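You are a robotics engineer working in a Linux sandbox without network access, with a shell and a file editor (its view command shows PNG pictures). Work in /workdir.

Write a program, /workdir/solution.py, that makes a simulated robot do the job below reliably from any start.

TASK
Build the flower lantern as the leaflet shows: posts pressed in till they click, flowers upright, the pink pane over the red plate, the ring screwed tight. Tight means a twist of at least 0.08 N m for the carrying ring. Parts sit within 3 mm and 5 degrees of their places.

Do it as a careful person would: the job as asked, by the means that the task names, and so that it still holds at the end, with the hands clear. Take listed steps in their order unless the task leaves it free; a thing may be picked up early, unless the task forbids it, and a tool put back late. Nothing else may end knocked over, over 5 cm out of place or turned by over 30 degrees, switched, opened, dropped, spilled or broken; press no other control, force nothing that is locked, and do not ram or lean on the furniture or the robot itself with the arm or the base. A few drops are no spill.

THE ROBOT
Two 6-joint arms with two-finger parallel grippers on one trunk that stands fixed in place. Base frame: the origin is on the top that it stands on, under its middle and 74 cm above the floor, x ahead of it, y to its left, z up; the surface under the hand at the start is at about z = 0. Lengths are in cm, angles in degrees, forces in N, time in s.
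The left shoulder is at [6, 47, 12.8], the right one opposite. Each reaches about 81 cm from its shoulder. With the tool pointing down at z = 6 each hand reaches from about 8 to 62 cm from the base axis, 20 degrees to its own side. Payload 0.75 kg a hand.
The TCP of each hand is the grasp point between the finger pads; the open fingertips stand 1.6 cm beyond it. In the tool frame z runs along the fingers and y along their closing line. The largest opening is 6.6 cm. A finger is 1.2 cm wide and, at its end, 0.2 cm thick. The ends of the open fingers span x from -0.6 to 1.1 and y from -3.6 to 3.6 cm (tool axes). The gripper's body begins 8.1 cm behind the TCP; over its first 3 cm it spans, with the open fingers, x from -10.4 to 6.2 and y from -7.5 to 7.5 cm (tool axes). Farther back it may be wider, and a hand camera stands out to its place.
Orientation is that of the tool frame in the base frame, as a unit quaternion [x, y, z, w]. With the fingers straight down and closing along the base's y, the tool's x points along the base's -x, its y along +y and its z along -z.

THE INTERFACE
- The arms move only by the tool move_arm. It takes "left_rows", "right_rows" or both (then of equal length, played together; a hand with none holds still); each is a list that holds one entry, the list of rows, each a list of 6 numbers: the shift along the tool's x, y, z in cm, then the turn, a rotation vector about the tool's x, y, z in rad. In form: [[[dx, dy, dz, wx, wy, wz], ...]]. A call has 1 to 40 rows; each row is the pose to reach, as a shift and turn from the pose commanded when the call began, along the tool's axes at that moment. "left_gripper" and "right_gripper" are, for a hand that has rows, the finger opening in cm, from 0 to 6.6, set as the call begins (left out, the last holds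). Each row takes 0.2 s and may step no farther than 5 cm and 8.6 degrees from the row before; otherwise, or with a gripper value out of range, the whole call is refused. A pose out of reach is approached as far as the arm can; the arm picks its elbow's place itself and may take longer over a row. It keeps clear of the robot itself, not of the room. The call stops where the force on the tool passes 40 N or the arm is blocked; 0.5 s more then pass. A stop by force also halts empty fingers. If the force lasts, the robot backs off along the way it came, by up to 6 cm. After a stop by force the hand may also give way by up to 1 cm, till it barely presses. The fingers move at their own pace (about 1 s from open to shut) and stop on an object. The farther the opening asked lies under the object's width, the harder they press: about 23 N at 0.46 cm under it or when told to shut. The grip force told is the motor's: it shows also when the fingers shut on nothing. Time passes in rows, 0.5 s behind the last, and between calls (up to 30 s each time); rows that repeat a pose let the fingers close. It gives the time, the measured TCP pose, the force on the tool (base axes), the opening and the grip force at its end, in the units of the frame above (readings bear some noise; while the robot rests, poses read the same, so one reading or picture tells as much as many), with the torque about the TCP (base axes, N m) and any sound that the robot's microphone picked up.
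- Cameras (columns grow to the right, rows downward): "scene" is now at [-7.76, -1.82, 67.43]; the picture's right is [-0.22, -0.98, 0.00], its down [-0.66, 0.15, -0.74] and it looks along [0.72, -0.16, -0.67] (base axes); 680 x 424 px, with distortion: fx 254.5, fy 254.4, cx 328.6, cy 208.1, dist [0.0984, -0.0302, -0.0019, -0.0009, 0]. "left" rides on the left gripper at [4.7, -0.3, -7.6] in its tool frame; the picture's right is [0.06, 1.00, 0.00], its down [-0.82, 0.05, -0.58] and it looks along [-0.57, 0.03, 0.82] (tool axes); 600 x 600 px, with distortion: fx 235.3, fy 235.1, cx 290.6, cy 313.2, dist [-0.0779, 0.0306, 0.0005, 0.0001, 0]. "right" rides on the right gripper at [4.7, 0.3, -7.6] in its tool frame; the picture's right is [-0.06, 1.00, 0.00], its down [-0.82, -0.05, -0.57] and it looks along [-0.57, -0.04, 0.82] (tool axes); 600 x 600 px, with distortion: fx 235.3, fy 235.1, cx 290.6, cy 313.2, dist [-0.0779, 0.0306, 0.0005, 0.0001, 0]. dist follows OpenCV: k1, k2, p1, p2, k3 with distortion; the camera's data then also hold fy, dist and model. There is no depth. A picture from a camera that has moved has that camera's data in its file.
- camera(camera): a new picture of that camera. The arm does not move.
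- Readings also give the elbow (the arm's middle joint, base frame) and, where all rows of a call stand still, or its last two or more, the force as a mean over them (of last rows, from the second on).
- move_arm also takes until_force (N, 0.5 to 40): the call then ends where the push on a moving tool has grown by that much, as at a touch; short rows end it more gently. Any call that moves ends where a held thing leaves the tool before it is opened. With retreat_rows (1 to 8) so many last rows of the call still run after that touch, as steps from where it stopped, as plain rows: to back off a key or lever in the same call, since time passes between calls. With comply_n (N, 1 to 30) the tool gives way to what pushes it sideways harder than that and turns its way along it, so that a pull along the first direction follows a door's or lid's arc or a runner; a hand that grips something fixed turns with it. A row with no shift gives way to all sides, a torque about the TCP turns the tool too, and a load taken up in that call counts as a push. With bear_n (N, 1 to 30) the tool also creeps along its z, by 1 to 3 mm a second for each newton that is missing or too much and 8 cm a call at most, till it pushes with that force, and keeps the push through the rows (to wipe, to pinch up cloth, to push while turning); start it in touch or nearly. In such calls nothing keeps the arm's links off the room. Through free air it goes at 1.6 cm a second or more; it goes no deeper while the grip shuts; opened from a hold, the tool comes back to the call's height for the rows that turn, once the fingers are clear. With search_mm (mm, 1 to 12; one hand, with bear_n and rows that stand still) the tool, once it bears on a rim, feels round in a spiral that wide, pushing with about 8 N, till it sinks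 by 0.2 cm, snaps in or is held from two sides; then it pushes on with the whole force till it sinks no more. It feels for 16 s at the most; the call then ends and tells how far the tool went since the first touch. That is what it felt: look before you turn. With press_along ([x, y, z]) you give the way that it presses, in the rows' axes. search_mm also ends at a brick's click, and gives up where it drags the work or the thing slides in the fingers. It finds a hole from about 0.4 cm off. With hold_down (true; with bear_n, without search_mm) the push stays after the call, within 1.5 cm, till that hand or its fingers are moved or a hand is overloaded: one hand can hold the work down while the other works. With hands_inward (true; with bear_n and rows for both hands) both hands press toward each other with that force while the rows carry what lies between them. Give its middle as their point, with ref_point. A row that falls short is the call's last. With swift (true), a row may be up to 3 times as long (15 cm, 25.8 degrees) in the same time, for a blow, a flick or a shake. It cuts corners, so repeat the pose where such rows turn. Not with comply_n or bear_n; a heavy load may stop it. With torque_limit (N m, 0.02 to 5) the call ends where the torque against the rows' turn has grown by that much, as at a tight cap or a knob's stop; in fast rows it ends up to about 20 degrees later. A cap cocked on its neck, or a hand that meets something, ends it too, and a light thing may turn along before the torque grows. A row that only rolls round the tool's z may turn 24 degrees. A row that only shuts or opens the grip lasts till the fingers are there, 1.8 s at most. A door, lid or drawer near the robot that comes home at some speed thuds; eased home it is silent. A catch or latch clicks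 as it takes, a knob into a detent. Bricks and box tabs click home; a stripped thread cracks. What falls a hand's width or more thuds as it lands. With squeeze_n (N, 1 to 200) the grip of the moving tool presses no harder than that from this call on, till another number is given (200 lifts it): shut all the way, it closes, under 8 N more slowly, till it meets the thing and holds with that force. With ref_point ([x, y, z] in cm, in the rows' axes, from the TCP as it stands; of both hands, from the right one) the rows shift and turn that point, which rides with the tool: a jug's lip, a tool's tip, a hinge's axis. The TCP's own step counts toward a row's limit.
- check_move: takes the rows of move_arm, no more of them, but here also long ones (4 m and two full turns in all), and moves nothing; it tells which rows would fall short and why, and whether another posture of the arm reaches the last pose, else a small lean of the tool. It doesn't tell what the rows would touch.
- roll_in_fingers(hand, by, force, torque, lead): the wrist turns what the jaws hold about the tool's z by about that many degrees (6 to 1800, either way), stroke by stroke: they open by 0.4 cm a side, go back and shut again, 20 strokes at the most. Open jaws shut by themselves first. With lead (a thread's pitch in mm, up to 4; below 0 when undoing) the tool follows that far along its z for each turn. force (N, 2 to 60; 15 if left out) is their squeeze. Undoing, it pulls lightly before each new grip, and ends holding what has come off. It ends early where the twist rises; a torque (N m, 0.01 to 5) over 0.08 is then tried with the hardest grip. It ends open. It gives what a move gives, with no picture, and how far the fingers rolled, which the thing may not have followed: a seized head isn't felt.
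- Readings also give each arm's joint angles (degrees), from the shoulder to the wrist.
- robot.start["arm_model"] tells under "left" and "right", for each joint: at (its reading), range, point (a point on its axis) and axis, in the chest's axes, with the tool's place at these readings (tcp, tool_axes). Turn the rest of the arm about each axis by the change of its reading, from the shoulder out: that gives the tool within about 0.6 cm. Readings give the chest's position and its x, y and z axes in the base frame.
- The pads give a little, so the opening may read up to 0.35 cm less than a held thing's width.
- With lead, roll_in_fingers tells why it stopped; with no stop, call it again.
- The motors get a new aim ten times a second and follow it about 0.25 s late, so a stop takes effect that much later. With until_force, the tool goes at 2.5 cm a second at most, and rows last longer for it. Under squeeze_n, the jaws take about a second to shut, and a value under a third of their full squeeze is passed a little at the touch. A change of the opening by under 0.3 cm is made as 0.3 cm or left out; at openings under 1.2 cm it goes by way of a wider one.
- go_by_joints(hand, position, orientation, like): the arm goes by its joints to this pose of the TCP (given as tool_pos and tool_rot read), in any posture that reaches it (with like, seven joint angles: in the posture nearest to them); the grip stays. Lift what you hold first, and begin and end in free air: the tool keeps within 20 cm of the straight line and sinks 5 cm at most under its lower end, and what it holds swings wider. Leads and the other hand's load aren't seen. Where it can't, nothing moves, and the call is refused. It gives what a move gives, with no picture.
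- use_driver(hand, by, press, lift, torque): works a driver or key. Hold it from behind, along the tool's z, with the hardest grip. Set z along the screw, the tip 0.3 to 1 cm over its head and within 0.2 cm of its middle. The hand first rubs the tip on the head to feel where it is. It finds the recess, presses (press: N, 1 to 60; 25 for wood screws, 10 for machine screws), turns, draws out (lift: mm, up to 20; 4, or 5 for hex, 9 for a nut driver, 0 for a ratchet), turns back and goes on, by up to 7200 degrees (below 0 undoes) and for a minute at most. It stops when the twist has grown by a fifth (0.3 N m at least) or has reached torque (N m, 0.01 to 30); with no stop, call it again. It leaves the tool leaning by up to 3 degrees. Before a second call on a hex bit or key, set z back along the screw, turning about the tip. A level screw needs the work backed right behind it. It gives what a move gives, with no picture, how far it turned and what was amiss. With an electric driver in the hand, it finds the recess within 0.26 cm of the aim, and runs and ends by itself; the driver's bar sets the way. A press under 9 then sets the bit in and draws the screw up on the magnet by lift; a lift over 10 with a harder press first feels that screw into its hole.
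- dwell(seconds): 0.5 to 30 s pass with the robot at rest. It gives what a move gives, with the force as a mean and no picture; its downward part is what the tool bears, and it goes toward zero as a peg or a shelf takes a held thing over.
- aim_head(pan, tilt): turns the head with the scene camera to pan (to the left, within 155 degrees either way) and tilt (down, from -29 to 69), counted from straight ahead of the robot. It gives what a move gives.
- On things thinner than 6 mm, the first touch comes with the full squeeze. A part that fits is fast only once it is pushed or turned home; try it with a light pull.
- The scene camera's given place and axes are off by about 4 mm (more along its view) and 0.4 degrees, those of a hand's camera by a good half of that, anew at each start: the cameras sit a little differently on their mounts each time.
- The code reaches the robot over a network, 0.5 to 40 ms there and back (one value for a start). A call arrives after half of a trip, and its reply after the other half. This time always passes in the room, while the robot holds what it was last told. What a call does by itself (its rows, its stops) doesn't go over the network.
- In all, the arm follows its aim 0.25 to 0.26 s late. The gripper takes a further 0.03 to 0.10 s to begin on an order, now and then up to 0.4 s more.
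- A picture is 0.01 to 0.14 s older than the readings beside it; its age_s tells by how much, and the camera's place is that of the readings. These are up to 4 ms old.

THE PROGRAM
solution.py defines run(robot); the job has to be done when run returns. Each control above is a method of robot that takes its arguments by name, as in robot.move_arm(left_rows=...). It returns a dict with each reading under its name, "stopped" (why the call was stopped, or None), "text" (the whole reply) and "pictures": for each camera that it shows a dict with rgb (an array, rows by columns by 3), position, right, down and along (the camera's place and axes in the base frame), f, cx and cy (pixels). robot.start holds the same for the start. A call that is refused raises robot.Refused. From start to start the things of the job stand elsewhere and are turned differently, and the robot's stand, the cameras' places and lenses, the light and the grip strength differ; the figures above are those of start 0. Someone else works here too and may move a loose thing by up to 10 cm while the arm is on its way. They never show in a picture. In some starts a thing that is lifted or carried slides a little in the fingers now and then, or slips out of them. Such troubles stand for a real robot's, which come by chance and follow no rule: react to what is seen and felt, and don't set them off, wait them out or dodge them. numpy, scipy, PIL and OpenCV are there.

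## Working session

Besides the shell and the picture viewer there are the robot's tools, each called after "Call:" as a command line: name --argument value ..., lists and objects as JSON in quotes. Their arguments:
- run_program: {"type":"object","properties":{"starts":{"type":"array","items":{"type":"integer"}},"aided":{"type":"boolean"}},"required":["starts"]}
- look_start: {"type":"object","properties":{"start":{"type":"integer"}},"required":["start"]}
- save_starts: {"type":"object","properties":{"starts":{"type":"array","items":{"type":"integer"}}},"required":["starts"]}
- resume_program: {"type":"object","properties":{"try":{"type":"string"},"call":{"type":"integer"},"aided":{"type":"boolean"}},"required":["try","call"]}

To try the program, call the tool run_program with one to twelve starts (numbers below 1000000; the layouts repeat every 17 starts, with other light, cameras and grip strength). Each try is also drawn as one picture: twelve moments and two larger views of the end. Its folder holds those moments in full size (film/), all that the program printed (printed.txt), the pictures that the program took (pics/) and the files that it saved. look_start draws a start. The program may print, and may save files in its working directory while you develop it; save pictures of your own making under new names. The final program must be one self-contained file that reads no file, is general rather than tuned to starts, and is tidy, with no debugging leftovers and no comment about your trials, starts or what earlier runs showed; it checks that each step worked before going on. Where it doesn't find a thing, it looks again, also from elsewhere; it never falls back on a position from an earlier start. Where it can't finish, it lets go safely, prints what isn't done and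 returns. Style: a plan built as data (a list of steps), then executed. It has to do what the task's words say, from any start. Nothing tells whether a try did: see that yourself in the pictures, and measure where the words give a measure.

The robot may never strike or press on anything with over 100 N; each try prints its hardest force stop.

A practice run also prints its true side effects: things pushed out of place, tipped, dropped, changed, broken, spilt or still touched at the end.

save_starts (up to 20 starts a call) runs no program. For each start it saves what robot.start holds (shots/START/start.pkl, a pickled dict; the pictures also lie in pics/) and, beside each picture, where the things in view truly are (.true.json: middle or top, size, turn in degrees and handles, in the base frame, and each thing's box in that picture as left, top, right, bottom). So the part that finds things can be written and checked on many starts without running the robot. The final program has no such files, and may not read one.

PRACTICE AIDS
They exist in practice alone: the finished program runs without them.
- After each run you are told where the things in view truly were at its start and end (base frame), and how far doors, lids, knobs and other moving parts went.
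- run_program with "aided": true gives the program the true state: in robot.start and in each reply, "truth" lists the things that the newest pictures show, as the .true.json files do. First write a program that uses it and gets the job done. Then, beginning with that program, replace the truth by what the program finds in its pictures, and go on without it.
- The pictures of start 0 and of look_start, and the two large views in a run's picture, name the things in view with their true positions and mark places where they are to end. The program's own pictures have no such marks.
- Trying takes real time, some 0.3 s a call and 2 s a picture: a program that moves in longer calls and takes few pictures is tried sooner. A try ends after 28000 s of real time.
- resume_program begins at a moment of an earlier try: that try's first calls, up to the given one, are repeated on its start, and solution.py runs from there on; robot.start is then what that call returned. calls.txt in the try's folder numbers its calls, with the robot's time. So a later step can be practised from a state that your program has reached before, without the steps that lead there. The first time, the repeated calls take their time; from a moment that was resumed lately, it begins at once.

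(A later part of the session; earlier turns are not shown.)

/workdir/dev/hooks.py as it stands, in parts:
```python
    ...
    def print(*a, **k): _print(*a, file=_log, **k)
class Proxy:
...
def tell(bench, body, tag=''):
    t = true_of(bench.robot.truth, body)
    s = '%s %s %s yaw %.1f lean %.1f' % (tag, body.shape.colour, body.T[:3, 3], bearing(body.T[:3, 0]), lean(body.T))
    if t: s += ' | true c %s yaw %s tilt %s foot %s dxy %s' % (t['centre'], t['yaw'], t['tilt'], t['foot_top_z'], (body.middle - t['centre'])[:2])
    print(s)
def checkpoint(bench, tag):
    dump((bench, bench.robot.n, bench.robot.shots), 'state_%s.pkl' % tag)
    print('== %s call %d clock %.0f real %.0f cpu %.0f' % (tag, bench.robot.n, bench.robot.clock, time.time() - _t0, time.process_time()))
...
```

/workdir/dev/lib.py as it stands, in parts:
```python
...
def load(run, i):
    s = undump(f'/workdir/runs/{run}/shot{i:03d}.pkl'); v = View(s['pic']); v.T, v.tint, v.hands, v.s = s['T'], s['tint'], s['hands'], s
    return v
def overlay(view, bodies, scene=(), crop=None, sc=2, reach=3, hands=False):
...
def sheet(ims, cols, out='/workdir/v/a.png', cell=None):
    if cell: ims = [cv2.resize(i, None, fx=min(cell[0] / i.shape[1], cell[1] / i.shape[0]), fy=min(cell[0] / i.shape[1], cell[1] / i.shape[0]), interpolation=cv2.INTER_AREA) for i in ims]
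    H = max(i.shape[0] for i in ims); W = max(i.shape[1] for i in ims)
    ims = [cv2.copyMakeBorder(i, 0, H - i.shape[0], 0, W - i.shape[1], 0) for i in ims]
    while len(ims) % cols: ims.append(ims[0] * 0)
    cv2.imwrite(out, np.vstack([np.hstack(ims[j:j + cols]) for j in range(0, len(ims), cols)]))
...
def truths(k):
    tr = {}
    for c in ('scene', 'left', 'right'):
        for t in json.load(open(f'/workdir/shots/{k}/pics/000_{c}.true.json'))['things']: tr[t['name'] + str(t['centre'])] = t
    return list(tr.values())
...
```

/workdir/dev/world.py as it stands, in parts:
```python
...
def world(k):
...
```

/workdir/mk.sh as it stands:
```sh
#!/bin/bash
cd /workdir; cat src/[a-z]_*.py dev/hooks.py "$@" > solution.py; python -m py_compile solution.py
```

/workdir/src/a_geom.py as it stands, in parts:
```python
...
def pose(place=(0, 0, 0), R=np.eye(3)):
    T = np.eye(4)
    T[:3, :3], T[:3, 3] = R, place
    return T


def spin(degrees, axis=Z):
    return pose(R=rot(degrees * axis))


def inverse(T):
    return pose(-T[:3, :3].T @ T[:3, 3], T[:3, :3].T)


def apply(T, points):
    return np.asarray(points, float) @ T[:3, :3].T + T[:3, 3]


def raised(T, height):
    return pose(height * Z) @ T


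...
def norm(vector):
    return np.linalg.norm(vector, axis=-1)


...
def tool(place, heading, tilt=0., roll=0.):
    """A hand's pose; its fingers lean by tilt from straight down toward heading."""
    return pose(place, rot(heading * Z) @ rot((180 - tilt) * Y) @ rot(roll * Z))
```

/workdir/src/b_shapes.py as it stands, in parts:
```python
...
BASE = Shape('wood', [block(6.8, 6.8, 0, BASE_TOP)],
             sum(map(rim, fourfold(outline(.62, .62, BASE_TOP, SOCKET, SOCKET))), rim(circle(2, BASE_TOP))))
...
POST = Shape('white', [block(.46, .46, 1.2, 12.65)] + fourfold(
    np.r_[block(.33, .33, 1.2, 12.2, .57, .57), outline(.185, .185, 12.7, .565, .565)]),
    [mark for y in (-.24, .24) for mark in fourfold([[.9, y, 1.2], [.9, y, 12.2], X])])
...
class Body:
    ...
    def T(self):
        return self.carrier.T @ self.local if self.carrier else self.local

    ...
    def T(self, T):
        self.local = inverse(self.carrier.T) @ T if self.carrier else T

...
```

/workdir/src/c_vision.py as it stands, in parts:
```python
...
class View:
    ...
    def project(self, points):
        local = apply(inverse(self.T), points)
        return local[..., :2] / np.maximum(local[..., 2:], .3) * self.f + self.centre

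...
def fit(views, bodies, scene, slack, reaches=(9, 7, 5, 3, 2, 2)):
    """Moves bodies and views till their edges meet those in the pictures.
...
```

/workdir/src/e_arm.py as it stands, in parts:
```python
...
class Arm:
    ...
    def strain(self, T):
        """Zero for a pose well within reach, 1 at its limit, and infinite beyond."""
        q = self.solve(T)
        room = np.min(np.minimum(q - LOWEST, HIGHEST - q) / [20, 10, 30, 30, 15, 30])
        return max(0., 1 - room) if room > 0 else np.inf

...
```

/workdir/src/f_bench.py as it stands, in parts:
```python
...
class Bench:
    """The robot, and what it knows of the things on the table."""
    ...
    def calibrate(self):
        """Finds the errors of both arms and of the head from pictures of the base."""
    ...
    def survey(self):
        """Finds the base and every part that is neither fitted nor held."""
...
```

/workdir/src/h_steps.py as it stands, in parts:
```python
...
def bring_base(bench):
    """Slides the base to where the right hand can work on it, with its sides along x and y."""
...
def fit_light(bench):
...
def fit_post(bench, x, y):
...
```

View /workdir/start0/pics/000_scene.png

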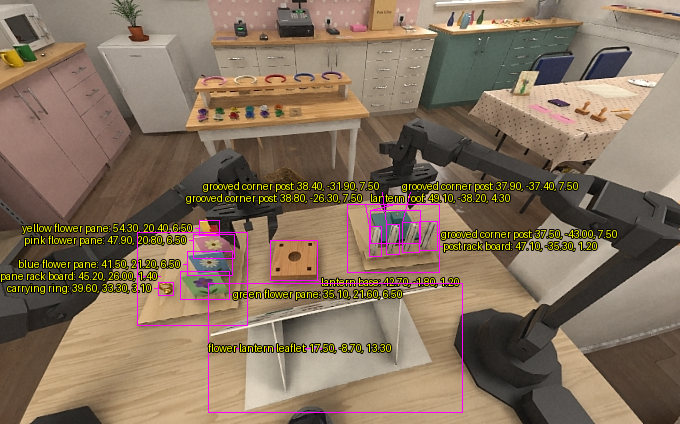

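```bash
cd /workdir; cat > dev/x2.py <<'EOF'
def run(robot):
    b = Bench(Proxy(robot))
    try:
        b.calibrate(); tell(b, b.base); checkpoint(b, 'cal')
        b.survey(); checkpoint(b, 'survey')
        bring_base(b); checkpoint(b, 'base')
        fit_light(b); checkpoint(b, 'light')
        fit_post(b, 1, 1); checkpoint(b, 'post1')
    except Exception:
        print(traceback.format_exc()); checkpoint(b, 'fail')
EOF
./mk.sh dev/x2.py; ls runs | tail -8; python - <<'EOF'
exec(open('/workdir/dev/lib.py').read())
for k in range(17):
    tr = truths(k)
    print(k, ' '.join('%s(%.0f,%.0f)' % (t['name'].split()[0][:4], t['centre'][0], t['centre'][1]) for t in tr))
EOF
```

```text
018_start10
018_start7
019_start0
019_start10
019_start11
019_start4
019_start7
019_start9
0 lant(43,-2) blue(42,21) yell(54,20) gree(35,22) pink(48,21) lant(49,-38) groo(38,-43) groo(38,-37) groo(38,-32) groo(39,-26) carr(40,33) post(47,-35) flow(18,-9) pane(45,26)
1 lant(43,-5) flam(35,32) blue(45,19) yell(58,20) gree(38,18) pink(51,20) lant(51,-38) groo(37,-41) groo(37,-36) groo(37,-30) groo(37,-25) carr(41,30) flow(19,-5) pane(48,24) post(46,-33)
2 lant(41,-3) flam(51,36) blue(43,20) yell(56,19) gree(37,20) pink(50,20) lant(48,-31) groo(37,-41) groo(37,-35) groo(37,-30) groo(37,-24) carr(41,32) post(46,-33) flow(18,-9) pane(47,25)
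3 lant(46,-9) flam(51,6) blue(45,20) yell(58,21) gree(38,20) pink(51,21) lant(51,-37) groo(40,-43) groo(40,-37) groo(40,-32) groo(39,-26) carr(41,33) flow(19,-8) post(49,-34)
4 lant(40,-7) flam(58,18) blue(41,21) yell(54,22) gree(35,21) pink(47,21) lant(50,-35) groo(37,-42) groo(38,-36) groo(39,-31) groo(40,-25) carr(44,34) flow(16,0) pane(44,26) post(47,-35)
5 lant(40,-6) flam(31,35) blue(44,20) yell(57,20) gree(38,20) pink(51,20) lant(52,-36) groo(38,-42) groo(38,-37) groo(38,-31) groo(38,-26) carr(44,34) flow(18,-3) post(46,-34) pane(48,25)
6 lant(46,-7) flam(61,-2) blue(42,18) yell(55,21) gree(36,17) pink(48,20) lant(49,-37) groo(37,-42) groo(38,-36) groo(39,-30) groo(40,-25) carr(41,32) flow(16,-8) pane(44,24) post(47,-34)
7 lant(50,-4) flam(47,45) blue(43,19) yell(56,19) gree(37,19) pink(50,19) lant(52,-30) groo(37,-41) groo(38,-35) groo(38,-30) groo(38,-24) carr(51,32) flow(18,-2) post(47,-33)
8 lant(43,-7) flam(44,6) blue(44,21) yell(57,23) gree(38,20) pink(50,22) lant(51,-32) groo(38,-43) groo(39,-37) groo(39,-32) groo(39,-26) carr(39,35) flow(16,-5) post(48,-35) pane(47,26)
9 lant(50,-5) flam(32,1) blue(43,19) yell(56,19) gree(37,19) pink(50,19) lant(50,-39) groo(37,-42) groo(37,-36) groo(37,-31) groo(37,-25) carr(48,33) post(46,-33) flow(17,-8) pane(46,24)
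10 lant(50,-2) flam(32,25) blue(44,20) yell(57,21) gree(38,19) pink(51,21) lant(52,-29) groo(37,-43) groo(37,-37) groo(37,-32) groo(38,-26) carr(40,31) flow(18,-5) pane(47,25) post(46,-35)
11 lant(44,-7) flam(61,16) blue(42,20) yell(55,21) gree(35,19) pink(48,20) lant(52,-30) groo(38,-41) groo(39,-36) groo(39,-30) groo(40,-24) carr(42,33) flow(17,-7) pane(45,25) post(48,-34)
12 lant(49,-10) flam(34,40) blue(44,19) yell(56,20) gree(37,18) pink(50,19) lant(52,-38) groo(36,-42) groo(37,-37) groo(38,-31) groo(39,-26) carr(48,31) flow(17,-9) pane(47,24) post(46,-35)
13 lant(50,-1) flam(37,5) blue(42,20) yell(55,20) gree(36,20) pink(48,20) lant(51,-29) groo(40,-41) groo(40,-35) groo(40,-30) groo(40,-24) carr(50,34) flow(20,-10) pane(46,25) post(49,-33)
14 lant(40,-4) flam(45,42) blue(43,19) yell(56,19) gree(37,19) pink(50,19) lant(50,-34) groo(37,-43) groo(38,-37) groo(38,-32) groo(39,-26) carr(43,34) flow(19,0) pane(46,24) post(47,-36)
15 lant(49,-8) flam(36,32) blue(44,18) yell(56,19) gree(37,18) pink(50,18) lant(51,-29) groo(37,-41) groo(37,-35) groo(37,-30) groo(37,-24) carr(44,32) flow(18,-1) post(46,-32) pane(47,23)
16 lant(43,-4) flam(62,-7) blue(44,19) yell(57,19) gree(38,20) pink(51,19) lant(52,-34) groo(38,-41) groo(38,-36) groo(38,-30) groo(39,-25) carr(44,32) flow(17,-1) post(47,-34) pane(48,24)
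```

Call:
run_program --starts '[0,3,9]' --aided true

```text
start 0: the program ran to its end; ended at 265 s after 161 calls; force stops 0; side effects: none; picture: runs/020_start0/film.png
truly, at the start (base frame, cm): lantern base middle [42.7, -1.8, 1.2], turned 169.0 degrees; blue flower pane middle [41.5, 21.2, 6.5], turned 86.0 degrees; yellow flower pane middle [54.3, 20.4, 6.5], turned 86.0 degrees; green flower pane middle [35.1, 21.6, 6.5], turned 86.0 degrees; pink flower pane middle [47.9, 20.8, 6.5], turned 86.0 degrees; lantern roof middle [49.1, -38.2, 4.3], turned 85.0 degrees; grooved corner post middle [37.5, -43.0, 7.5], turned 86.0 degrees; grooved corner post middle [37.9, -37.4, 7.5], turned 86.0 degrees; grooved corner post middle [38.4, -31.9, 7.5], turned 86.0 degrees; grooved corner post middle [38.8, -26.3, 7.5], turned 86.0 degrees; carrying ring middle [39.6, 33.3, 3.1], turned 86.0 degrees; post rack board middle [47.1, -35.3, 1.2], turned 86.0 degrees; flower lantern leaflet middle [17.5, -8.7, 13.3], turned 90.0 degrees; pane rack board middle [45.2, 26.0, 1.4], turned 86.0 degrees
truly, at the end (base frame, cm): lantern base middle [40.3, -11.6, 1.2], turned 180.0 degrees; flameless votive light middle [40.3, -11.5, 3.5], turned 112.0 degrees; blue flower pane middle [41.5, 21.2, 6.5], turned 86.0 degrees; yellow flower pane middle [54.3, 20.4, 6.5], turned 86.0 degrees; green flower pane middle [35.1, 21.6, 6.5], turned 86.0 degrees; pink flower pane middle [47.9, 20.8, 6.5], turned 86.0 degrees; lantern roof middle [49.1, -38.2, 4.3], turned 85.0 degrees; grooved corner post middle [37.5, -43.0, 7.5], turned 86.0 degrees; grooved corner post middle [37.9, -37.4, 7.5], turned 86.0 degrees; grooved corner post middle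 [38.4, -31.9, 7.5], turned 86.0 degrees; grooved corner post middle [45.0, -7.0, 7.6], turned 90.0 degrees; carrying ring middle [39.6, 33.3, 3.1], turned 86.0 degrees; flower lantern leaflet middle [17.5, -8.7, 13.3], turned 90.0 degrees; pane rack board middle [45.2, 26.0, 1.4], turned 86.0 degrees; post rack board middle [47.1, -35.3, 1.2], turned 86.0 degrees

start 3: the program ran to its end; ended at 147 s after 57 calls; force stops 0; side effects: none; picture: runs/020_start3/film.png
truly, at the start (base frame, cm): lantern base middle [46.5, -8.8, 1.2], turned -46.0 degrees; flameless votive light middle [51.0, 6.2, 2.5], turned 46.0 degrees; blue flower pane middle [44.8, 20.2, 6.5], turned 94.0 degrees; yellow flower pane middle [57.5, 21.1, 6.5], turned 94.0 degrees; green flower pane middle [38.4, 19.8, 6.5], turned 94.0 degrees; pink flower pane middle [51.1, 20.7, 6.5], turned 94.0 degrees; lantern roof middle [50.8, -36.6, 4.3], turned -173.0 degrees; grooved corner post middle [40.0, -42.8, 7.5], turned 92.0 degrees; grooved corner post middle [39.8, -37.2, 7.5], turned 92.0 degrees; grooved corner post middle [39.6, -31.6, 7.5], turned 92.0 degrees; grooved corner post middle [39.4, -26.0, 7.5], turned 92.0 degrees; carrying ring middle [41.0, 33.3, 1.6], turned 106.0 degrees; flower lantern leaflet middle [19.4, -7.8, 13.3], turned 96.0 degrees; post rack board middle [48.7, -34.1, 1.2], turned 92.0 degrees
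truly, at the end (base frame, cm): lantern base middle [41.1, -11.7, 1.2], turned -90.0 degrees; flameless votive light middle [51.0, 6.2, 2.5], turned 46.0 degrees; blue flower pane middle [44.8, 20.2, 6.5], turned 94.0 degrees; yellow flower pane middle [57.5, 21.1, 6.5], turned 94.0 degrees; green flower pane middle [38.4, 19.8, 6.5], turned 94.0 degrees; pink flower pane middle [51.1, 20.7, 6.5], turned 94.0 degrees; lantern roof middle [50.8, -36.6, 4.3], turned -173.0 degrees; grooved corner post middle [40.0, -42.8, 7.5], turned 92.0 degrees; grooved corner post middle [39.8, -37.2, 7.5], turned 92.0 degrees; grooved corner post middle [39.6, -31.6, 7.5], turned 92.0 degrees; grooved corner post middle [39.4, -26.0, 7.5], turned 92.0 degrees; carrying ring middle [41.0, 33.3, 1.6], turned 106.0 degrees; flower lantern leaflet middle [19.4, -7.8, 13.3], turned 96.0 degrees; post rack board middle [48.7, -34.1, 1.2], turned 92.0 degrees; pane rack board middle [47.8, 25.5, 1.4], turned 94.0 degrees

start 9: the program ran to its end; ended at 149 s after 61 calls; force stops 0; side effects: none; picture: runs/020_start9/film.png
truly, at the start (base frame, cm): lantern base middle [49.6, -4.9, 1.2], turned 61.0 degrees; flameless votive light middle [31.5, 1.4, 2.5], turned 178.0 degrees; blue flower pane middle [43.1, 19.0, 6.5], turned 90.0 degrees; yellow flower pane middle [55.9, 19.0, 6.5], turned 90.0 degrees; green flower pane middle [36.7, 19.0, 6.5], turned 90.0 degrees; pink flower pane middle [49.5, 19.0, 6.5], turned 90.0 degrees; lantern roof middle [50.0, -39.0, 4.3], turned 25.0 degrees; grooved corner post middle [37.3, -42.0, 7.5], turned 92.0 degrees; grooved corner post middle [37.2, -36.4, 7.5], turned 92.0 degrees; grooved corner post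 middle [37.0, -30.8, 7.5], turned 92.0 degrees; grooved corner post middle [36.9, -25.2, 7.5], turned 92.0 degrees; carrying ring middle [48.3, 33.2, 1.5], turned -23.0 degrees; post rack board middle [46.1, -33.3, 1.2], turned 92.0 degrees; flower lantern leaflet middle [16.8, -8.1, 13.3], turned 91.0 degrees; pane rack board middle [46.5, 24.0, 1.4], turned 90.0 degrees
truly, at the end (base frame, cm): lantern base middle [40.4, -11.3, 1.2], turned 90.0 degrees; flameless votive light middle [31.5, 1.4, 2.5], turned 178.0 degrees; blue flower pane middle [43.1, 19.0, 6.5], turned 90.0 degrees; yellow flower pane middle [55.9, 19.0, 6.5], turned 90.0 degrees; green flower pane middle [36.7, 19.0, 6.5], turned 90.0 degrees; pink flower pane middle [49.5, 19.0, 6.5], turned 90.0 degrees; lantern roof middle [50.0, -39.0, 4.3], turned 25.0 degrees; grooved corner post middle [37.3, -42.0, 7.5], turned 92.0 degrees; grooved corner post middle [37.2, -36.4, 7.5], turned 92.0 degrees; grooved corner post middle [37.0, -30.8, 7.5], turned 92.0 degrees; grooved corner post middle [36.9, -25.2, 7.5], turned 92.0 degrees; carrying ring middle [48.3, 33.2, 1.5], turned -23.0 degrees; post rack board middle [46.1, -33.3, 1.2], turned 92.0 degrees; flower lantern leaflet middle [16.8, -8.1, 13.3], turned 91.0 degrees; pane rack board middle [46.5, 24.0, 1.4], turned 90.0 degrees
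```

```bash
cd /workdir; cat runs/020_start0/log.txt; echo ------; grep -v survey runs/020_start3/log.txt; echo -----;  grep -v survey runs/020_start9/log.txt
```

```text
calibrated 12 0.30280994439751724 [-0.01 -0.01 -0.  ] [ 0.84  0.46 -0.15 -2.79  1.99 -2.4   0.41  0.15  0.51 -0.05  0.31  0.01  0.24  0.02 -0.01] [ 0.3   0.19  0.48 -1.2  -0.6   0.3  -0.23 -0.15  0.34  0.2   0.14 -0.29  0.26  0.25  0.16]
 wood [42.43 -1.99 -0.04] yaw -11.2 lean 0.5 | true c [42.7, -1.8, 1.2] yaw 169.0 tilt 0 foot [0.0, 2.4] dxy [-0.27 -0.2 ]
== cal call 30 clock 76 real 129 cpu 20
survey teal [ 48.74 -38.38   0.73] yaw 85.3 lean 0.5 | true c [49.1, -38.2, 4.3] yaw 85.0 tilt 0 foot [0.9, 7.6] dxy [-0.34 -0.2 ]
survey blue [41.2  21.21  1.02] yaw 86.0 lean 0.3 | true c [41.5, 21.2, 6.5] yaw 86.0 tilt 2 foot [0.9, 12.1] dxy [-0.3  -0.02]
survey yellow [54.35 20.27  0.85] yaw 85.1 lean 1.5 | true c [54.3, 20.4, 6.5] yaw 86.0 tilt 2 foot [0.9, 12.1] dxy [-0.1  -0.12]
survey green [34.76 21.46  0.97] yaw -95.1 lean 0.4 | true c [35.1, 21.6, 6.5] yaw 86.0 tilt 2 foot [0.9, 12.1] dxy [-0.36 -0.17]
survey pink [47.94 20.6   0.9 ] yaw -93.7 lean 1.7 | true c [47.9, 20.8, 6.5] yaw 86.0 tilt 2 foot [0.9, 12.1] dxy [-0.13 -0.18]
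survey white [ 37.02 -43.12   1.07] yaw 90.4 lean 0.7 | true c [37.5, -43.0, 7.5] yaw 86.0 tilt 0 foot [1.1, 13.8] dxy [-0.4  -0.14]
survey white [ 37.74 -37.52   0.99] yaw 79.9 lean 0.3 | true c [37.9, -37.4, 7.5] yaw 86.0 tilt 0 foot [1.1, 13.8] dxy [-0.17 -0.14]
survey white [ 37.94 -32.01   1.07] yaw 90.4 lean 0.6 | true c [38.4, -31.9, 7.5] yaw 86.0 tilt 0 foot [1.1, 13.8] dxy [-0.39 -0.09]
survey white [ 38.39 -26.33   1.07] yaw 86.8 lean 0.9 | true c [38.8, -26.3, 7.5] yaw 86.0 tilt 0 foot [1.1, 13.8] dxy [-0.31 -0.05]
survey white [63.16 25.76  0.05] yaw -0.6 lean 0.8 | true c [63.4, 25.9, 2.5] yaw 104.0 tilt 0 foot [0.0, 5.0] dxy [-0.26 -0.11]
survey gold [39.4  33.42  0.93] yaw 85.5 lean 1.1 | true c [39.6, 33.3, 3.1] yaw 86.0 tilt 0 foot [0.9, 5.2] dxy [-0.16  0.13]
== survey call 43 clock 94 real 225 cpu 61
  choose left cost 1.52 tilt 40 heading -101
  examine 21 trust 0.51
  seen wood [43.86 -2.52 -0.07] yaw 78.9 lean 0.8 | true c [42.7, -1.8, 1.2] yaw 169.0 tilt 0 foot [0.0, 2.4] dxy [ 1.16 -0.74]
  choose left cost 1.16 tilt 39 heading -101
  examine 22 trust 0.84
  seen wood [42.45 -1.98  0.06] yaw -11.1 lean 0.7 | true c [42.7, -1.8, 1.2] yaw 169.0 tilt 0 foot [0.0, 2.4] dxy [-0.24 -0.19]
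  choose left cost 1.22 tilt 39 heading -101
  at grasp [ 0.17 -0.09  0.09 -0.09 -1.06 -0.6 ]
  gap 4.77 22.9
  examine 23 trust 0.84
  seen wood [ 40.12 -11.72   0.05] yaw -0.2 lean 0.7 | true c [40.3, -11.6, 1.2] yaw -180.0 tilt 0 foot [0.0, 2.4] dxy [-0.17 -0.13]
== base call 66 clock 153 real 308 cpu 71
  choose left cost 1.18 tilt 46 heading -76
  examine 24 trust 0.92
  seen white [63.25 25.76  0.13] yaw -6.6 lean 1.2 | true c [63.4, 25.9, 2.5] yaw 104.0 tilt 0 foot [0.0, 5.0] dxy [-0.17 -0.09]
  choose left cost 0.77 tilt 46 heading -82
  at grasp [-0.03  0.02  0.07 -0.07  0.05 -0.13]
  gap 3.66 22.7
  check 25 [0.95 0.6 ] load [ 0.16  0.23  0.13  1.67 -1.98 -1.13] base [ 0.04  0.03  0.01 -0.12  0.06 -0.08]
  check 26 [0.89 0.9 ] load [ 0.18 -0.05  0.    0.76  2.79  0.04] base [-0.02  0.01  0.01  0.09 -0.    0.02]
  aimed 3 [ 0.09 -0.02  0.59] [-0.06 -0.6  -0.23]
  dip [ 0.04 -0.03 -0.39] [-6.0, 8.7, 2.6] [-0.42  0.65 -0.58  0.45  0.34 -1.04]
[np.float64(0.9662190837538954)] [-0.1   0.18  0.08 -0.98  0.09  0.14]
 white [ 40.05 -11.51   1.15] yaw -0.1 lean 0.5 | true c [40.3, -11.6, 3.5] yaw 112.0 tilt 0 foot [1.0, 6.0] dxy [-0.23  0.1 ]
== light call 93 clock 193 real 377 cpu 79
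  choose right cost 3.69 tilt 35 heading 86
  examine 28 trust 0.91
  seen white [ 38.37 -26.5    1.13] yaw -4.3 lean 0.5 | true c [38.8, -26.3, 7.5] yaw 86.0 tilt 0 foot [1.1, 13.8] dxy [-0.39 -0.25]
  choose right cost 0.45 tilt 25 heading 85
  at grasp [ 0.1   0.02  0.04 -0.27  0.2   0.11]
  gap 1.7 22.8
  check 29 [0.98 0.89] load [-0.21 -0.15  0.03 -0.39  0.58  1.32] base [-0.19 -0.13 -0.04 -0.23  0.32  0.14]
  check 30 [0.98 0.89] load [ 0.    0.   -0.03 -0.24  0.    0.11] base [-0.03  0.    0.03 -0.21  0.09 -0.01]
  aimed 3 [0.08 0.05 0.39] [0.01 0.   0.07]
  dip [0.1  0.19 0.19] [-9.9, -6.7, 7.8] [-0.01  1.48  0.46 -0.45  0.16  0.12]
  dip [0.22 0.38 0.19] [-5.7, -3.9, 16.1] [ 0.05  2.27  0.76 -0.75  0.27  0.19]
  check 31 [1.   0.95] load [ 0.04  0.   -0.11  0.26 -0.06 -2.2 ] base [ 0.   -0.03 -0.03 -0.06  0.12  0.02]
  aimed 2 [ 0.06 -0.    0.27] [ 0.08  0.16 -0.19]
  dip [0.24 0.14 0.11] [-6.7, -6.9, 5.6] [ 0.25  1.19 -0.17 -0.2   0.28 -0.05]
  dip [0.29 0.59 0.06] [-6.0, -5.6, 11.3] [ 0.17  1.56  0.55 -0.68  0.32 -0.12]
  check 32 [0.98 0.94] load [-0.03 -0.38  0.06 -1.97  0.11  0.01] base [-0.01 -0.01 -0.01 -0.02  0.07 -0.06]
  aimed 16 [0.11 0.03 0.55] [ 0.19 -0.16 -0.21]
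  dip [-0.01 -0.02 -0.06] [-10.1, -8.8, 5.5] [-0.03  1.04  0.23 -0.28 -0.02 -0.08]
  dip [-0.09 -0.12 -0.95] [-3.5, -2.1, 5.0] [-0.05  0.73  0.51 -0.15 -0.14 -0.09]
  push 0.3 [-0.03 -0.04  0.26 -0.13  0.31 -0.05] [14.1, 10.0, 2.7] ion: [-0.01, -0.01, 12.81]
chest axes: [[1.0, 0.0, 0.0], [0.0, 1.0, 0.0], [0.0, 0.0, 1.0]]
head pan, tilt: [-12.5, 42.2]
  push -0.1 [ 0.02  0.09  0.25  0.26  0.08 -0.1 ] [12.8, 9.9, 6.0] 0.01, -0.01, 12.81]
chest axes: [[1.0, 0.0, 0.0001], [0.0, 1.0, 0.0], [-0.0001, 0.0, 1.0]]
head pan, tilt: [-12.5, 42.2]
  push -0.5 [ 0.13  0.44  0.15  0.86 -0.31 -0.19] [3.1, 1.7, 13.8] 0.01, -0.01, 12.81]
chest axes: [[1.0, 0.0, 0.0001], [0.0, 1.0, 0.0], [-0.0001, 0.0, 1.0]]
head pan, tilt: [-12.5, 42.2]
  push -0.9 [ 0.21  0.66  0.11  1.12 -0.53 -0.32] [3.2, 1.5, 14.8] 0.01, -0.01, 12.81]
chest axes: [[1.0, 0.0, 0.0002], [0.0, 1.0, 0.0], [-0.0002, 0.0, 1.0]]
head pan, tilt: [-12.5, 42.2]
   [157] {'heard': 'snap'}
  push -1.3 [ 0.23  0.83  0.06  1.7  -0.56 -0.49] [-4.4, -2.0, 13.3]  12.81]
chest axes: [[1.0, 0.0, 0.0002], [0.0, 1.0, 0.0], [-0.0002, 0.0, 1.0]]
head pan, tilt: [-12.5, 42.2]
heard: snap
  check 33 [0.94 0.86] load [-0.35 -0.5   0.11 -2.49  1.93  0.41] base [-0.    0.02  0.01 -0.05  0.07 -0.01]
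[ 0.02  0.41  0.21 -0.71  1.12 -0.11]
 white [44.68 -6.74  1.39] yaw -0.3 lean 2.2 | true c [45.2, -6.6, 7.6] yaw 90.0 tilt 5 foot [1.2, 14.0] dxy [-0.27 -0.07]
[np.float64(0.9409470508395756), np.float64(0.8893709584856573)] [ 0.01 -0.14  0.35 -0.63 -0.48  0.15]
 white [44.7  -7.26  1.57] yaw -0.2 lean 0.6 | true c [45.0, -7.0, 7.6] yaw 90.0 tilt 0 foot [1.2, 13.9] dxy [-0.25 -0.2 ]
== post1 call 161 clock 265 real 520 cpu 85
------
calibrated 12 0.36579110661478886 [-0.01 -0.    0.  ] [-1.06  1.12 -0.48  1.3  -0.91 -0.21 -0.33  0.71  0.82  0.17  0.28  0.4   0.28  0.32  0.21] [-0.13 -0.3   0.35  3.28  1.18  3.23  0.45 -0.61  0.28  0.08  0.27  0.23  0.66  0.16  0.13]
 wood [45.91 -8.47 -0.07] yaw 44.0 lean 1.2 | true c [46.5, -8.8, 1.2] yaw -46.0 tilt 0 foot [0.0, 2.4] dxy [-0.57  0.31]
== cal call 30 clock 77 real 127 cpu 22
  choose right cost 0.61 tilt 21 heading 133
  examine 21 trust 0.87
  seen wood [45.81 -8.5  -0.01] yaw 43.6 lean 0.9 | true c [46.5, -8.8, 1.2] yaw -46.0 tilt 0 foot [0.0, 2.4] dxy [-0.69  0.32]
  choose right cost 0.23 tilt 19 heading 133
  at grasp [ 0.12 -0.01  0.02  0.23  0.04 -0.49]
  gap 4.9 31.0
  examine 22 trust 0.89
  seen wood [ 40.53 -11.57   0.02] yaw 89.4 lean 0.5 | true c [41.1, -11.7, 1.2] yaw -90.0 tilt 0 foot [0.0, 2.4] dxy [-0.57  0.14]
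== base call 57 clock 147 real 293 cpu 76
Traceback (most recent call last):
  File "solution.py", line 1244, in run
    fit_light(b); checkpoint(b, 'light')
    ~~~~~~~~~^^^
  File "solution.py", line 1131, in fit_light
    arm, goal = pick(bench, bench.loose(LIGHT)[0], bench.arms,
                ~~~~^^^^^^^^^^^^^^^^^^^^^^^^^^^^^^^^^^^^^^^^^^
  File "solution.py", line 1065, in pick
    arm, grasp, goal = choose(bench, body, arms, goals)
                       ~~~~~~^^^^^^^^^^^^^^^^^^^^^^^^^^
  File "solution.py", line 1042, in choose
    require(best, 'there is no way to take hold of it')
    ~~~~~~~^^^^^^^^^^^^^^^^^^^^^^^^^^^^^^^^^^^^^^^^^^^^
  File "solution.py", line 605, in require
    raise Trouble(otherwise)
<run_path>.Trouble: there is no way to take hold of it

== fail call 57 clock 147 real 298 cpu 81
-----
calibrated 12 0.36920504067875637 [ 0. -0. -0.] [ 0.41  0.06  0.04  0.12  0.88  0.99  0.14 -0.24  0.06  0.18  0.04 -0.16  0.31  0.19  0.13] [ 0.33 -0.33  0.23 -1.86 -0.35 -1.63 -0.11  0.4  -0.05 -0.05  0.08 -0.33  0.05  0.27  0.18]
 wood [49.76 -4.85  0.03] yaw 61.2 lean 0.7 | true c [49.6, -4.9, 1.2] yaw 61.0 tilt 0 foot [0.0, 2.4] dxy [0.15 0.05]
== cal call 30 clock 81 real 135 cpu 21
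  choose right cost 1.07 tilt 30 heading 61
  examine 21 trust 0.92
  seen wood [49.65 -5.05  0.27] yaw 61.2 lean 0.5 | true c [49.6, -4.9, 1.2] yaw 61.0 tilt 0 foot [0.0, 2.4] dxy [ 0.05 -0.16]
  choose right cost 0.62 tilt 31 heading 61
  at grasp [ 0.08 -0.04  0.08  0.04 -0.09 -0.25]
  gap 4.9 32.9
  examine 22 trust 0.79
  seen wood [ 40.47 -11.51   0.24] yaw 0.4 lean 0.5 | true c [40.4, -11.3, 1.2] yaw 90.0 tilt 0 foot [0.0, 2.4] dxy [ 0.07 -0.22]
== base call 61 clock 148 real 302 cpu 71
Traceback (most recent call last):
  File "solution.py", line 1244, in run
    fit_light(b); checkpoint(b, 'light')
    ~~~~~~~~~^^^
  File "solution.py", line 1131, in fit_light
    arm, goal = pick(bench, bench.loose(LIGHT)[0], bench.arms,
                ~~~~^^^^^^^^^^^^^^^^^^^^^^^^^^^^^^^^^^^^^^^^^^
  File "solution.py", line 1065, in pick
    arm, grasp, goal = choose(bench, body, arms, goals)
                       ~~~~~~^^^^^^^^^^^^^^^^^^^^^^^^^^
  File "solution.py", line 1042, in choose
    require(best, 'there is no way to take hold of it')
    ~~~~~~~^^^^^^^^^^^^^^^^^^^^^^^^^^^^^^^^^^^^^^^^^^^^
  File "solution.py", line 605, in require
    raise Trouble(otherwise)
<run_path>.Trouble: there is no way to take hold of it

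== fail call 61 clock 148 real 314 cpu 83
```

```bash
cd /workdir; cat > dev/t.py <<'EOF'
exec(open('/workdir/dev/lib.py').read())
ims = []
for i in (30, 34):
    v = load('020_start0', i); things = v.s['things']
    base = [t for t in things if t.shape is BASE][0]
    post = min([t for t in things if t.shape is POST], key=lambda p: norm(p.middle - base.middle))
    print(fit([v], [base, post], things, {base: STEADY, post: NEAR}, (6,4,3,2,2)), post.T[:3,3], base.T[:3,3])
    ims.append(overlay(v, [post, base], things, crop=(170, 100, 470, 600), sc=2))
sheet(ims, 2)
EOF
python dev/t.py
```

```text
[np.float64(0.9777777777777777), np.float64(0.8939322952720156)] [44.85 -7.05  3.07] [ 39.93 -11.82   0.07]
[np.float64(0.9409436914700349), np.float64(0.8040339830706993)] [44.73 -7.16  1.94] [ 39.94 -11.79   0.08]
```

View /workdir/v/a.png

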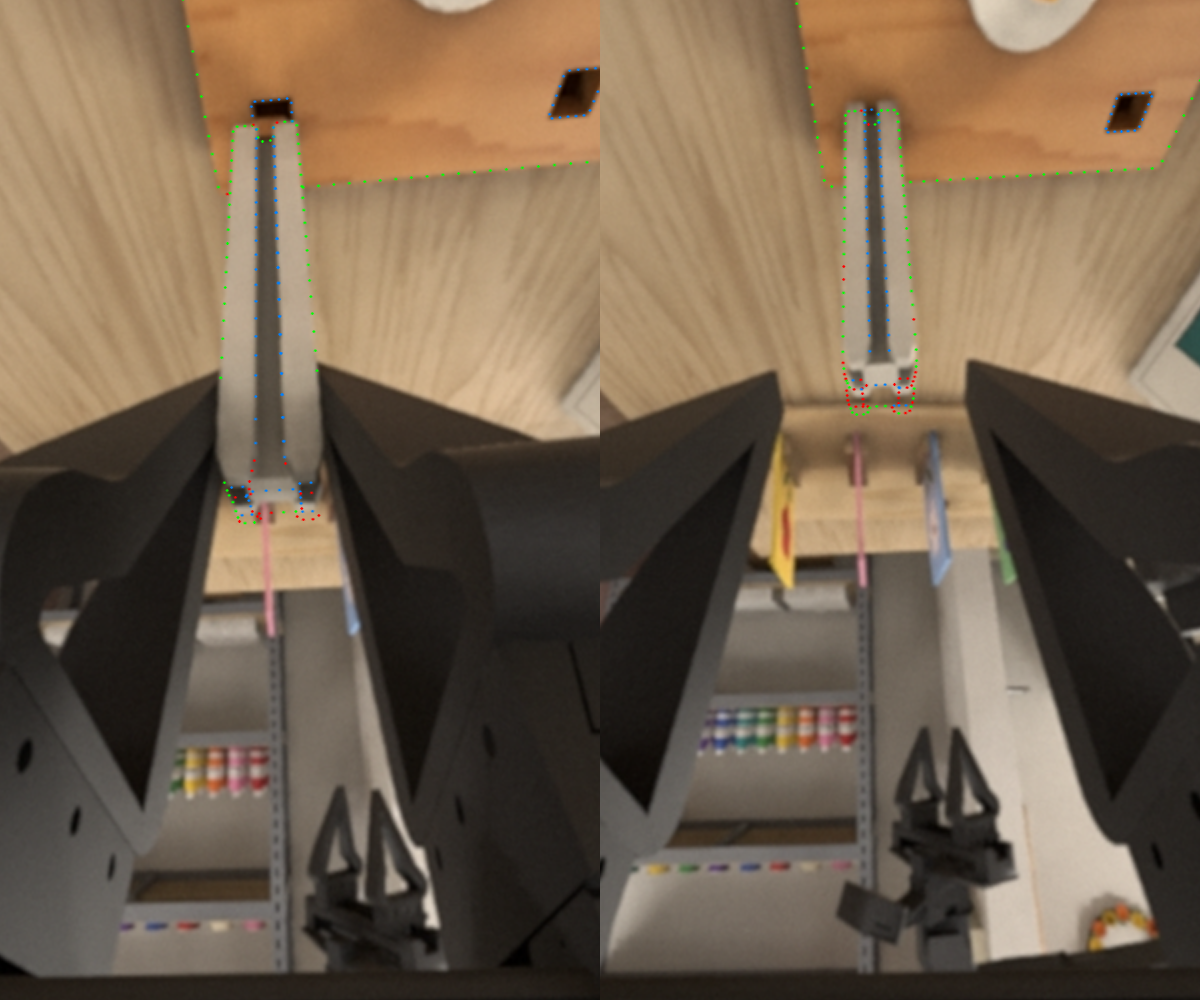

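```bash
cd /workdir; cat > dev/t.py <<'EOF'
exec(open('/workdir/dev/lib.py').read())
ims = []
for i, c in ((30, (270, 300, 345, 375)), (34, (272, 250, 347, 325)), (28, (272, 250, 347, 325))):
    v = load('020_start0', i)
    ims.append(cv2.resize(v.rgb[c[1]:c[3], c[0]:c[2], ::-1], None, fx=6, fy=6, interpolation=cv2.INTER_CUBIC))
sheet(ims, 3)
EOF
python dev/t.py
```

```text
(no output)
```

View /workdir/v/a.png

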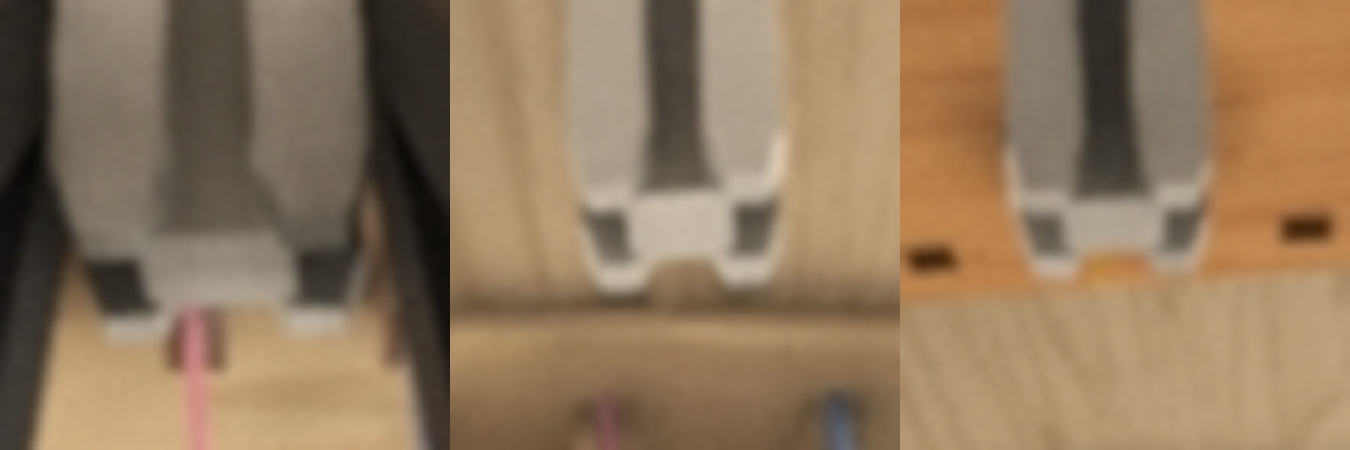

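```bash
cd /workdir; cat > dev/t.py <<'EOF'
exec(open('/workdir/dev/lib.py').read())
ims = []
for i in (28, 29, 30, 31, 32, 33, 34):
    v = load('020_start0', i); things = v.s['things']
    base = [t for t in things if t.shape is BASE][0]
    post = min([t for t in things if t.shape is POST], key=lambda p: norm(p.middle - v.T[:3,3]))
    fit([v], [base, post], things, {base: STEADY, post: NEAR}, (6,4,3,2,2))
    T0 = post.T; res = []
    for dz in np.arange(-.8, .41, .15):
        post.T = raised(T0, dz)
        s = fit([v], [post], things, {post: np.array([.2,.2,.1,1,1,1])}, (2,2,2))[0]
        res.append((s, post.T))
    print(i, 'base z %.2f' % base.T[2,3], ' '.join('%.2f:%.3f' % (T[2,3] - base.T[2,3], s) for s, T in res))
    post.T = max(res, key=lambda r: r[0])[1]
    print('    ', (inverse(base.T) @ post.T)[:3,3], (inverse(base.T) @ T0)[:3,3])
    p = v.project(apply(post.T, 12.5 * Z)).astype(int)
    ims.append(overlay(v, [post], things, crop=(p[0]-40, p[1]-45, p[0]+40, p[1]+30), sc=5, reach=2))
sheet(ims[:3] + ims[-1:], 4)
EOF
python dev/t.py
```

```text
28 base z -0.00 0.19:0.000 0.34:0.000 0.49:0.000 0.64:0.000 0.79:0.000 0.94:0.000 1.09:0.000 1.24:0.000 1.39:0.000
     [ -2.14 -25.62   0.33] [ -2.14 -25.61   1.13]
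29 base z 0.04 3.93:0.759 4.10:0.735 4.30:0.850 4.36:0.842 4.54:0.970 4.73:0.894 4.87:0.828 5.05:0.771 5.16:0.732
     [4.65 4.74 4.56] [4.63 4.65 4.75]
30 base z 0.07 2.22:0.789 2.41:0.800 2.58:0.836 2.62:0.834 2.84:0.961 3.00:0.893 3.12:0.841 3.24:0.786 3.40:0.811
     [4.9  4.88 2.88] [4.88 4.79 3.05]
31 base z 0.04 1.75:0.793 1.87:0.791 1.99:0.810 2.14:0.774 2.34:0.829 2.49:0.946 2.64:0.891 2.66:0.855 2.85:0.805
     [4.78 4.75 2.55] [4.78 4.75 2.56]
32 base z 0.04 1.97:0.761 2.04:0.763 2.28:0.823 2.42:0.814 2.58:0.888 2.74:0.936 2.89:0.875 2.91:0.887 3.12:0.806
     [4.83 4.41 2.81] [4.83 4.41 2.82]
33 base z 0.05 0.62:0.777 0.79:0.798 0.83:0.793 1.00:0.814 1.23:0.828 1.34:0.880 1.39:0.855 1.63:0.820 1.77:0.828
     [4.7  4.89 1.42] [4.72 5.11 1.41]
34 base z 0.08 1.03:0.823 1.28:0.949 1.34:0.954 1.53:0.868 1.61:0.854 1.83:0.789 1.91:0.811 2.14:0.833 2.34:0.731
     [4.74 4.67 1.4 ] [4.73 4.66 1.91]
```

View /workdir/v/a.png

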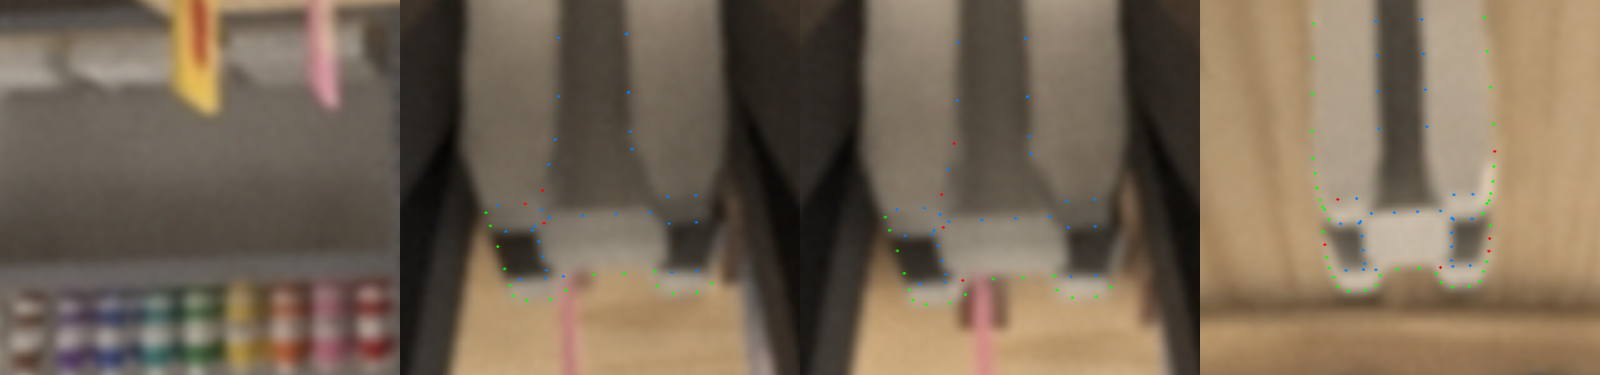

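```bash
cd /workdir; cat > dev/t.py <<'EOF'
exec(open('/workdir/dev/world.py').read())
b = world(0)
for t in truths(0) + truths(6) + truths(15):
    if 'board' in t['name'] or 'leaf' in t['name']: print(t['name'], t['centre'], t.get('size'), t['yaw'])
def table(arm, centre, tilts):
  for tilt in tilts:
    row = []
    for psi in range(0, 90, 15):
        worst = 0
        for k in range(4):
            slot = pose((*centre, 0)) @ spin(psi + 90 * k) @ pose((0, -4.7, 2.4))
            worst = max(worst, min(max(arm.strain(raised(slot, h) @ tool(10.9 * Z, hd, tilt)) for h in (0, 6, 12.5)) for hd in (0, 180)))
        row.append(worst)
    print(arm.side, centre, tilt, np.array(row))
table(b.left, (39.5, 3), (30, 40, 50))
table(b.left, (39.5, 5), (30, 40, 50))
table(b.right, (40.5, -11.5), (15, 25, 35))
EOF
python dev/t.py
```

```text
start 0 [42.7 -1.8] [63.4 25.9  2.5]
  choose left cost 1.59 tilt 40 heading -101
     turn 11
  choose left cost 1.13 tilt 45 heading -75
start 1 [43.1 -5.1] [34.9 32.1  3.4]
  choose left cost 1.48 tilt 40 heading -74
     turn -16
  choose left cost 1.23 tilt 45 heading -95
start 2 [40.7 -3.2] [50.6 36.3  3.4]
  choose right cost 2.03 tilt 30 heading 39
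     turn 51
  choose left cost 1.18 tilt 45 heading -56
start 3 [46.5 -8.8] [51.   6.2  2.5]
  choose right cost 0.61 tilt 20 heading 134
     turn -44
  choose left cost 1.32 tilt 45 heading 1
start 4 [40.5 -6.8] [57.9 17.6  3.4]
  choose right cost 0.66 tilt 20 heading 119
     turn -29
   there is no way to take hold of it
start 5 [40.3 -5.8] [31.4 35.4  3. ]
  choose right cost 1.06 tilt 20 heading 37
     turn 53
  choose left cost 2.10 tilt 33 heading -144
start 6 [46.5 -7.1] [60.8 -1.7  2.5]
  choose right cost 0.68 tilt 20 heading 75
     turn 15
  choose left cost 1.78 tilt 45 heading -44
start 7 [49.9 -3.7] [46.8 45.3  2.5]
  choose left cost 1.43 tilt 40 heading -65
     turn -25
  choose left cost 1.20 tilt 45 heading -51
start 8 [42.8 -7.3] [44.4  6.1  2.5]
  choose right cost 0.79 tilt 30 heading 79
     turn 11
  choose left cost 1.62 tilt 35 heading 8
start 9 [49.6 -4.9] [31.5  1.4  2.5]
  choose right cost 0.89 tilt 30 heading 61
     turn 29
  choose left cost 2.80 tilt 45 heading -152
start 10 [49.6 -2.1] [31.8 25.   3. ]
  choose right cost 1.88 tilt 40 heading 65
     turn -65
  choose left cost 2.31 tilt 42 heading -124
start 11 [44.  -6.7] [61.  16.3  3. ]
  choose right cost 0.94 tilt 20 heading 99
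     turn -9
   there is no way to take hold of it
start 12 [48.9 -9.8] [33.7 40.5  2.5]
  choose right cost 0.57 tilt 20 heading 65
     turn 25
  choose left cost 1.39 tilt 45 heading -79
start 13 [50.2 -1. ] [36.8  5.2  2.5]
  choose left cost 1.90 tilt 40 heading -48
     turn -42
  choose left cost 3.98 tilt 35 heading -138
start 14 [40.1 -4.5] [44.6 42.5  2.5]
  choose right cost 1.19 tilt 30 heading 83
     turn 7
  choose left cost 1.21 tilt 45 heading -59
start 15 [49.1 -7.7] [36.  31.6  3.4]
  choose right cost 0.84 tilt 20 heading 79
     turn 11
  choose left cost 1.22 tilt 45 heading -89
start 16 [43.2 -3.8] [61.7 -7.2  2.5]
  choose right cost 1.54 tilt 30 heading 45
     turn 45
  choose right cost 1.25 tilt 45 heading 55
post rack board [47.1, -35.3, 1.2] [24.0, 28.0, 2.3] 86.0
flower lantern leaflet [17.5, -8.7, 13.3] [42.0, 19.3, 26.5] 90.0
pane rack board [45.2, 26.0, 1.4] [24.0, 28.0, 2.7] 86.0
flower lantern leaflet [16.2, -8.0, 13.3] [42.0, 19.3, 26.5] 90.0
pane rack board [44.3, 23.8, 1.4] [24.0, 28.0, 2.7] 102.0
post rack board [47.4, -34.5, 1.2] [24.0, 28.0, 2.3] 82.0
flower lantern leaflet [18.1, -1.4, 13.3] [42.0, 19.3, 26.5] 88.0
post rack board [46.0, -32.5, 1.2] [24.0, 28.0, 2.3] 89.0
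pane rack board [46.7, 23.4, 1.4] [24.0, 28.0, 2.7] 93.0
left (39.5, 3) 30 [inf inf inf inf inf inf]
left (39.5, 3) 40 [ inf  inf  inf  inf  inf 0.98]
left (39.5, 3) 50 [0.45  inf  inf  inf  inf 0.42]
left (39.5, 5) 30 [inf inf inf inf inf inf]
left (39.5, 5) 40 [0.52  inf  inf  inf  inf 0.63]
left (39.5, 5) 50 [0.13  inf  inf  inf  inf 0.22]
right (40.5, -11.5) 15 [0.78  inf  inf  inf  inf  inf]
right (40.5, -11.5) 25 [0.26 0.68  inf  inf  inf 0.75]
right (40.5, -11.5) 35 [0.   0.29  inf  inf  inf 0.35]
```

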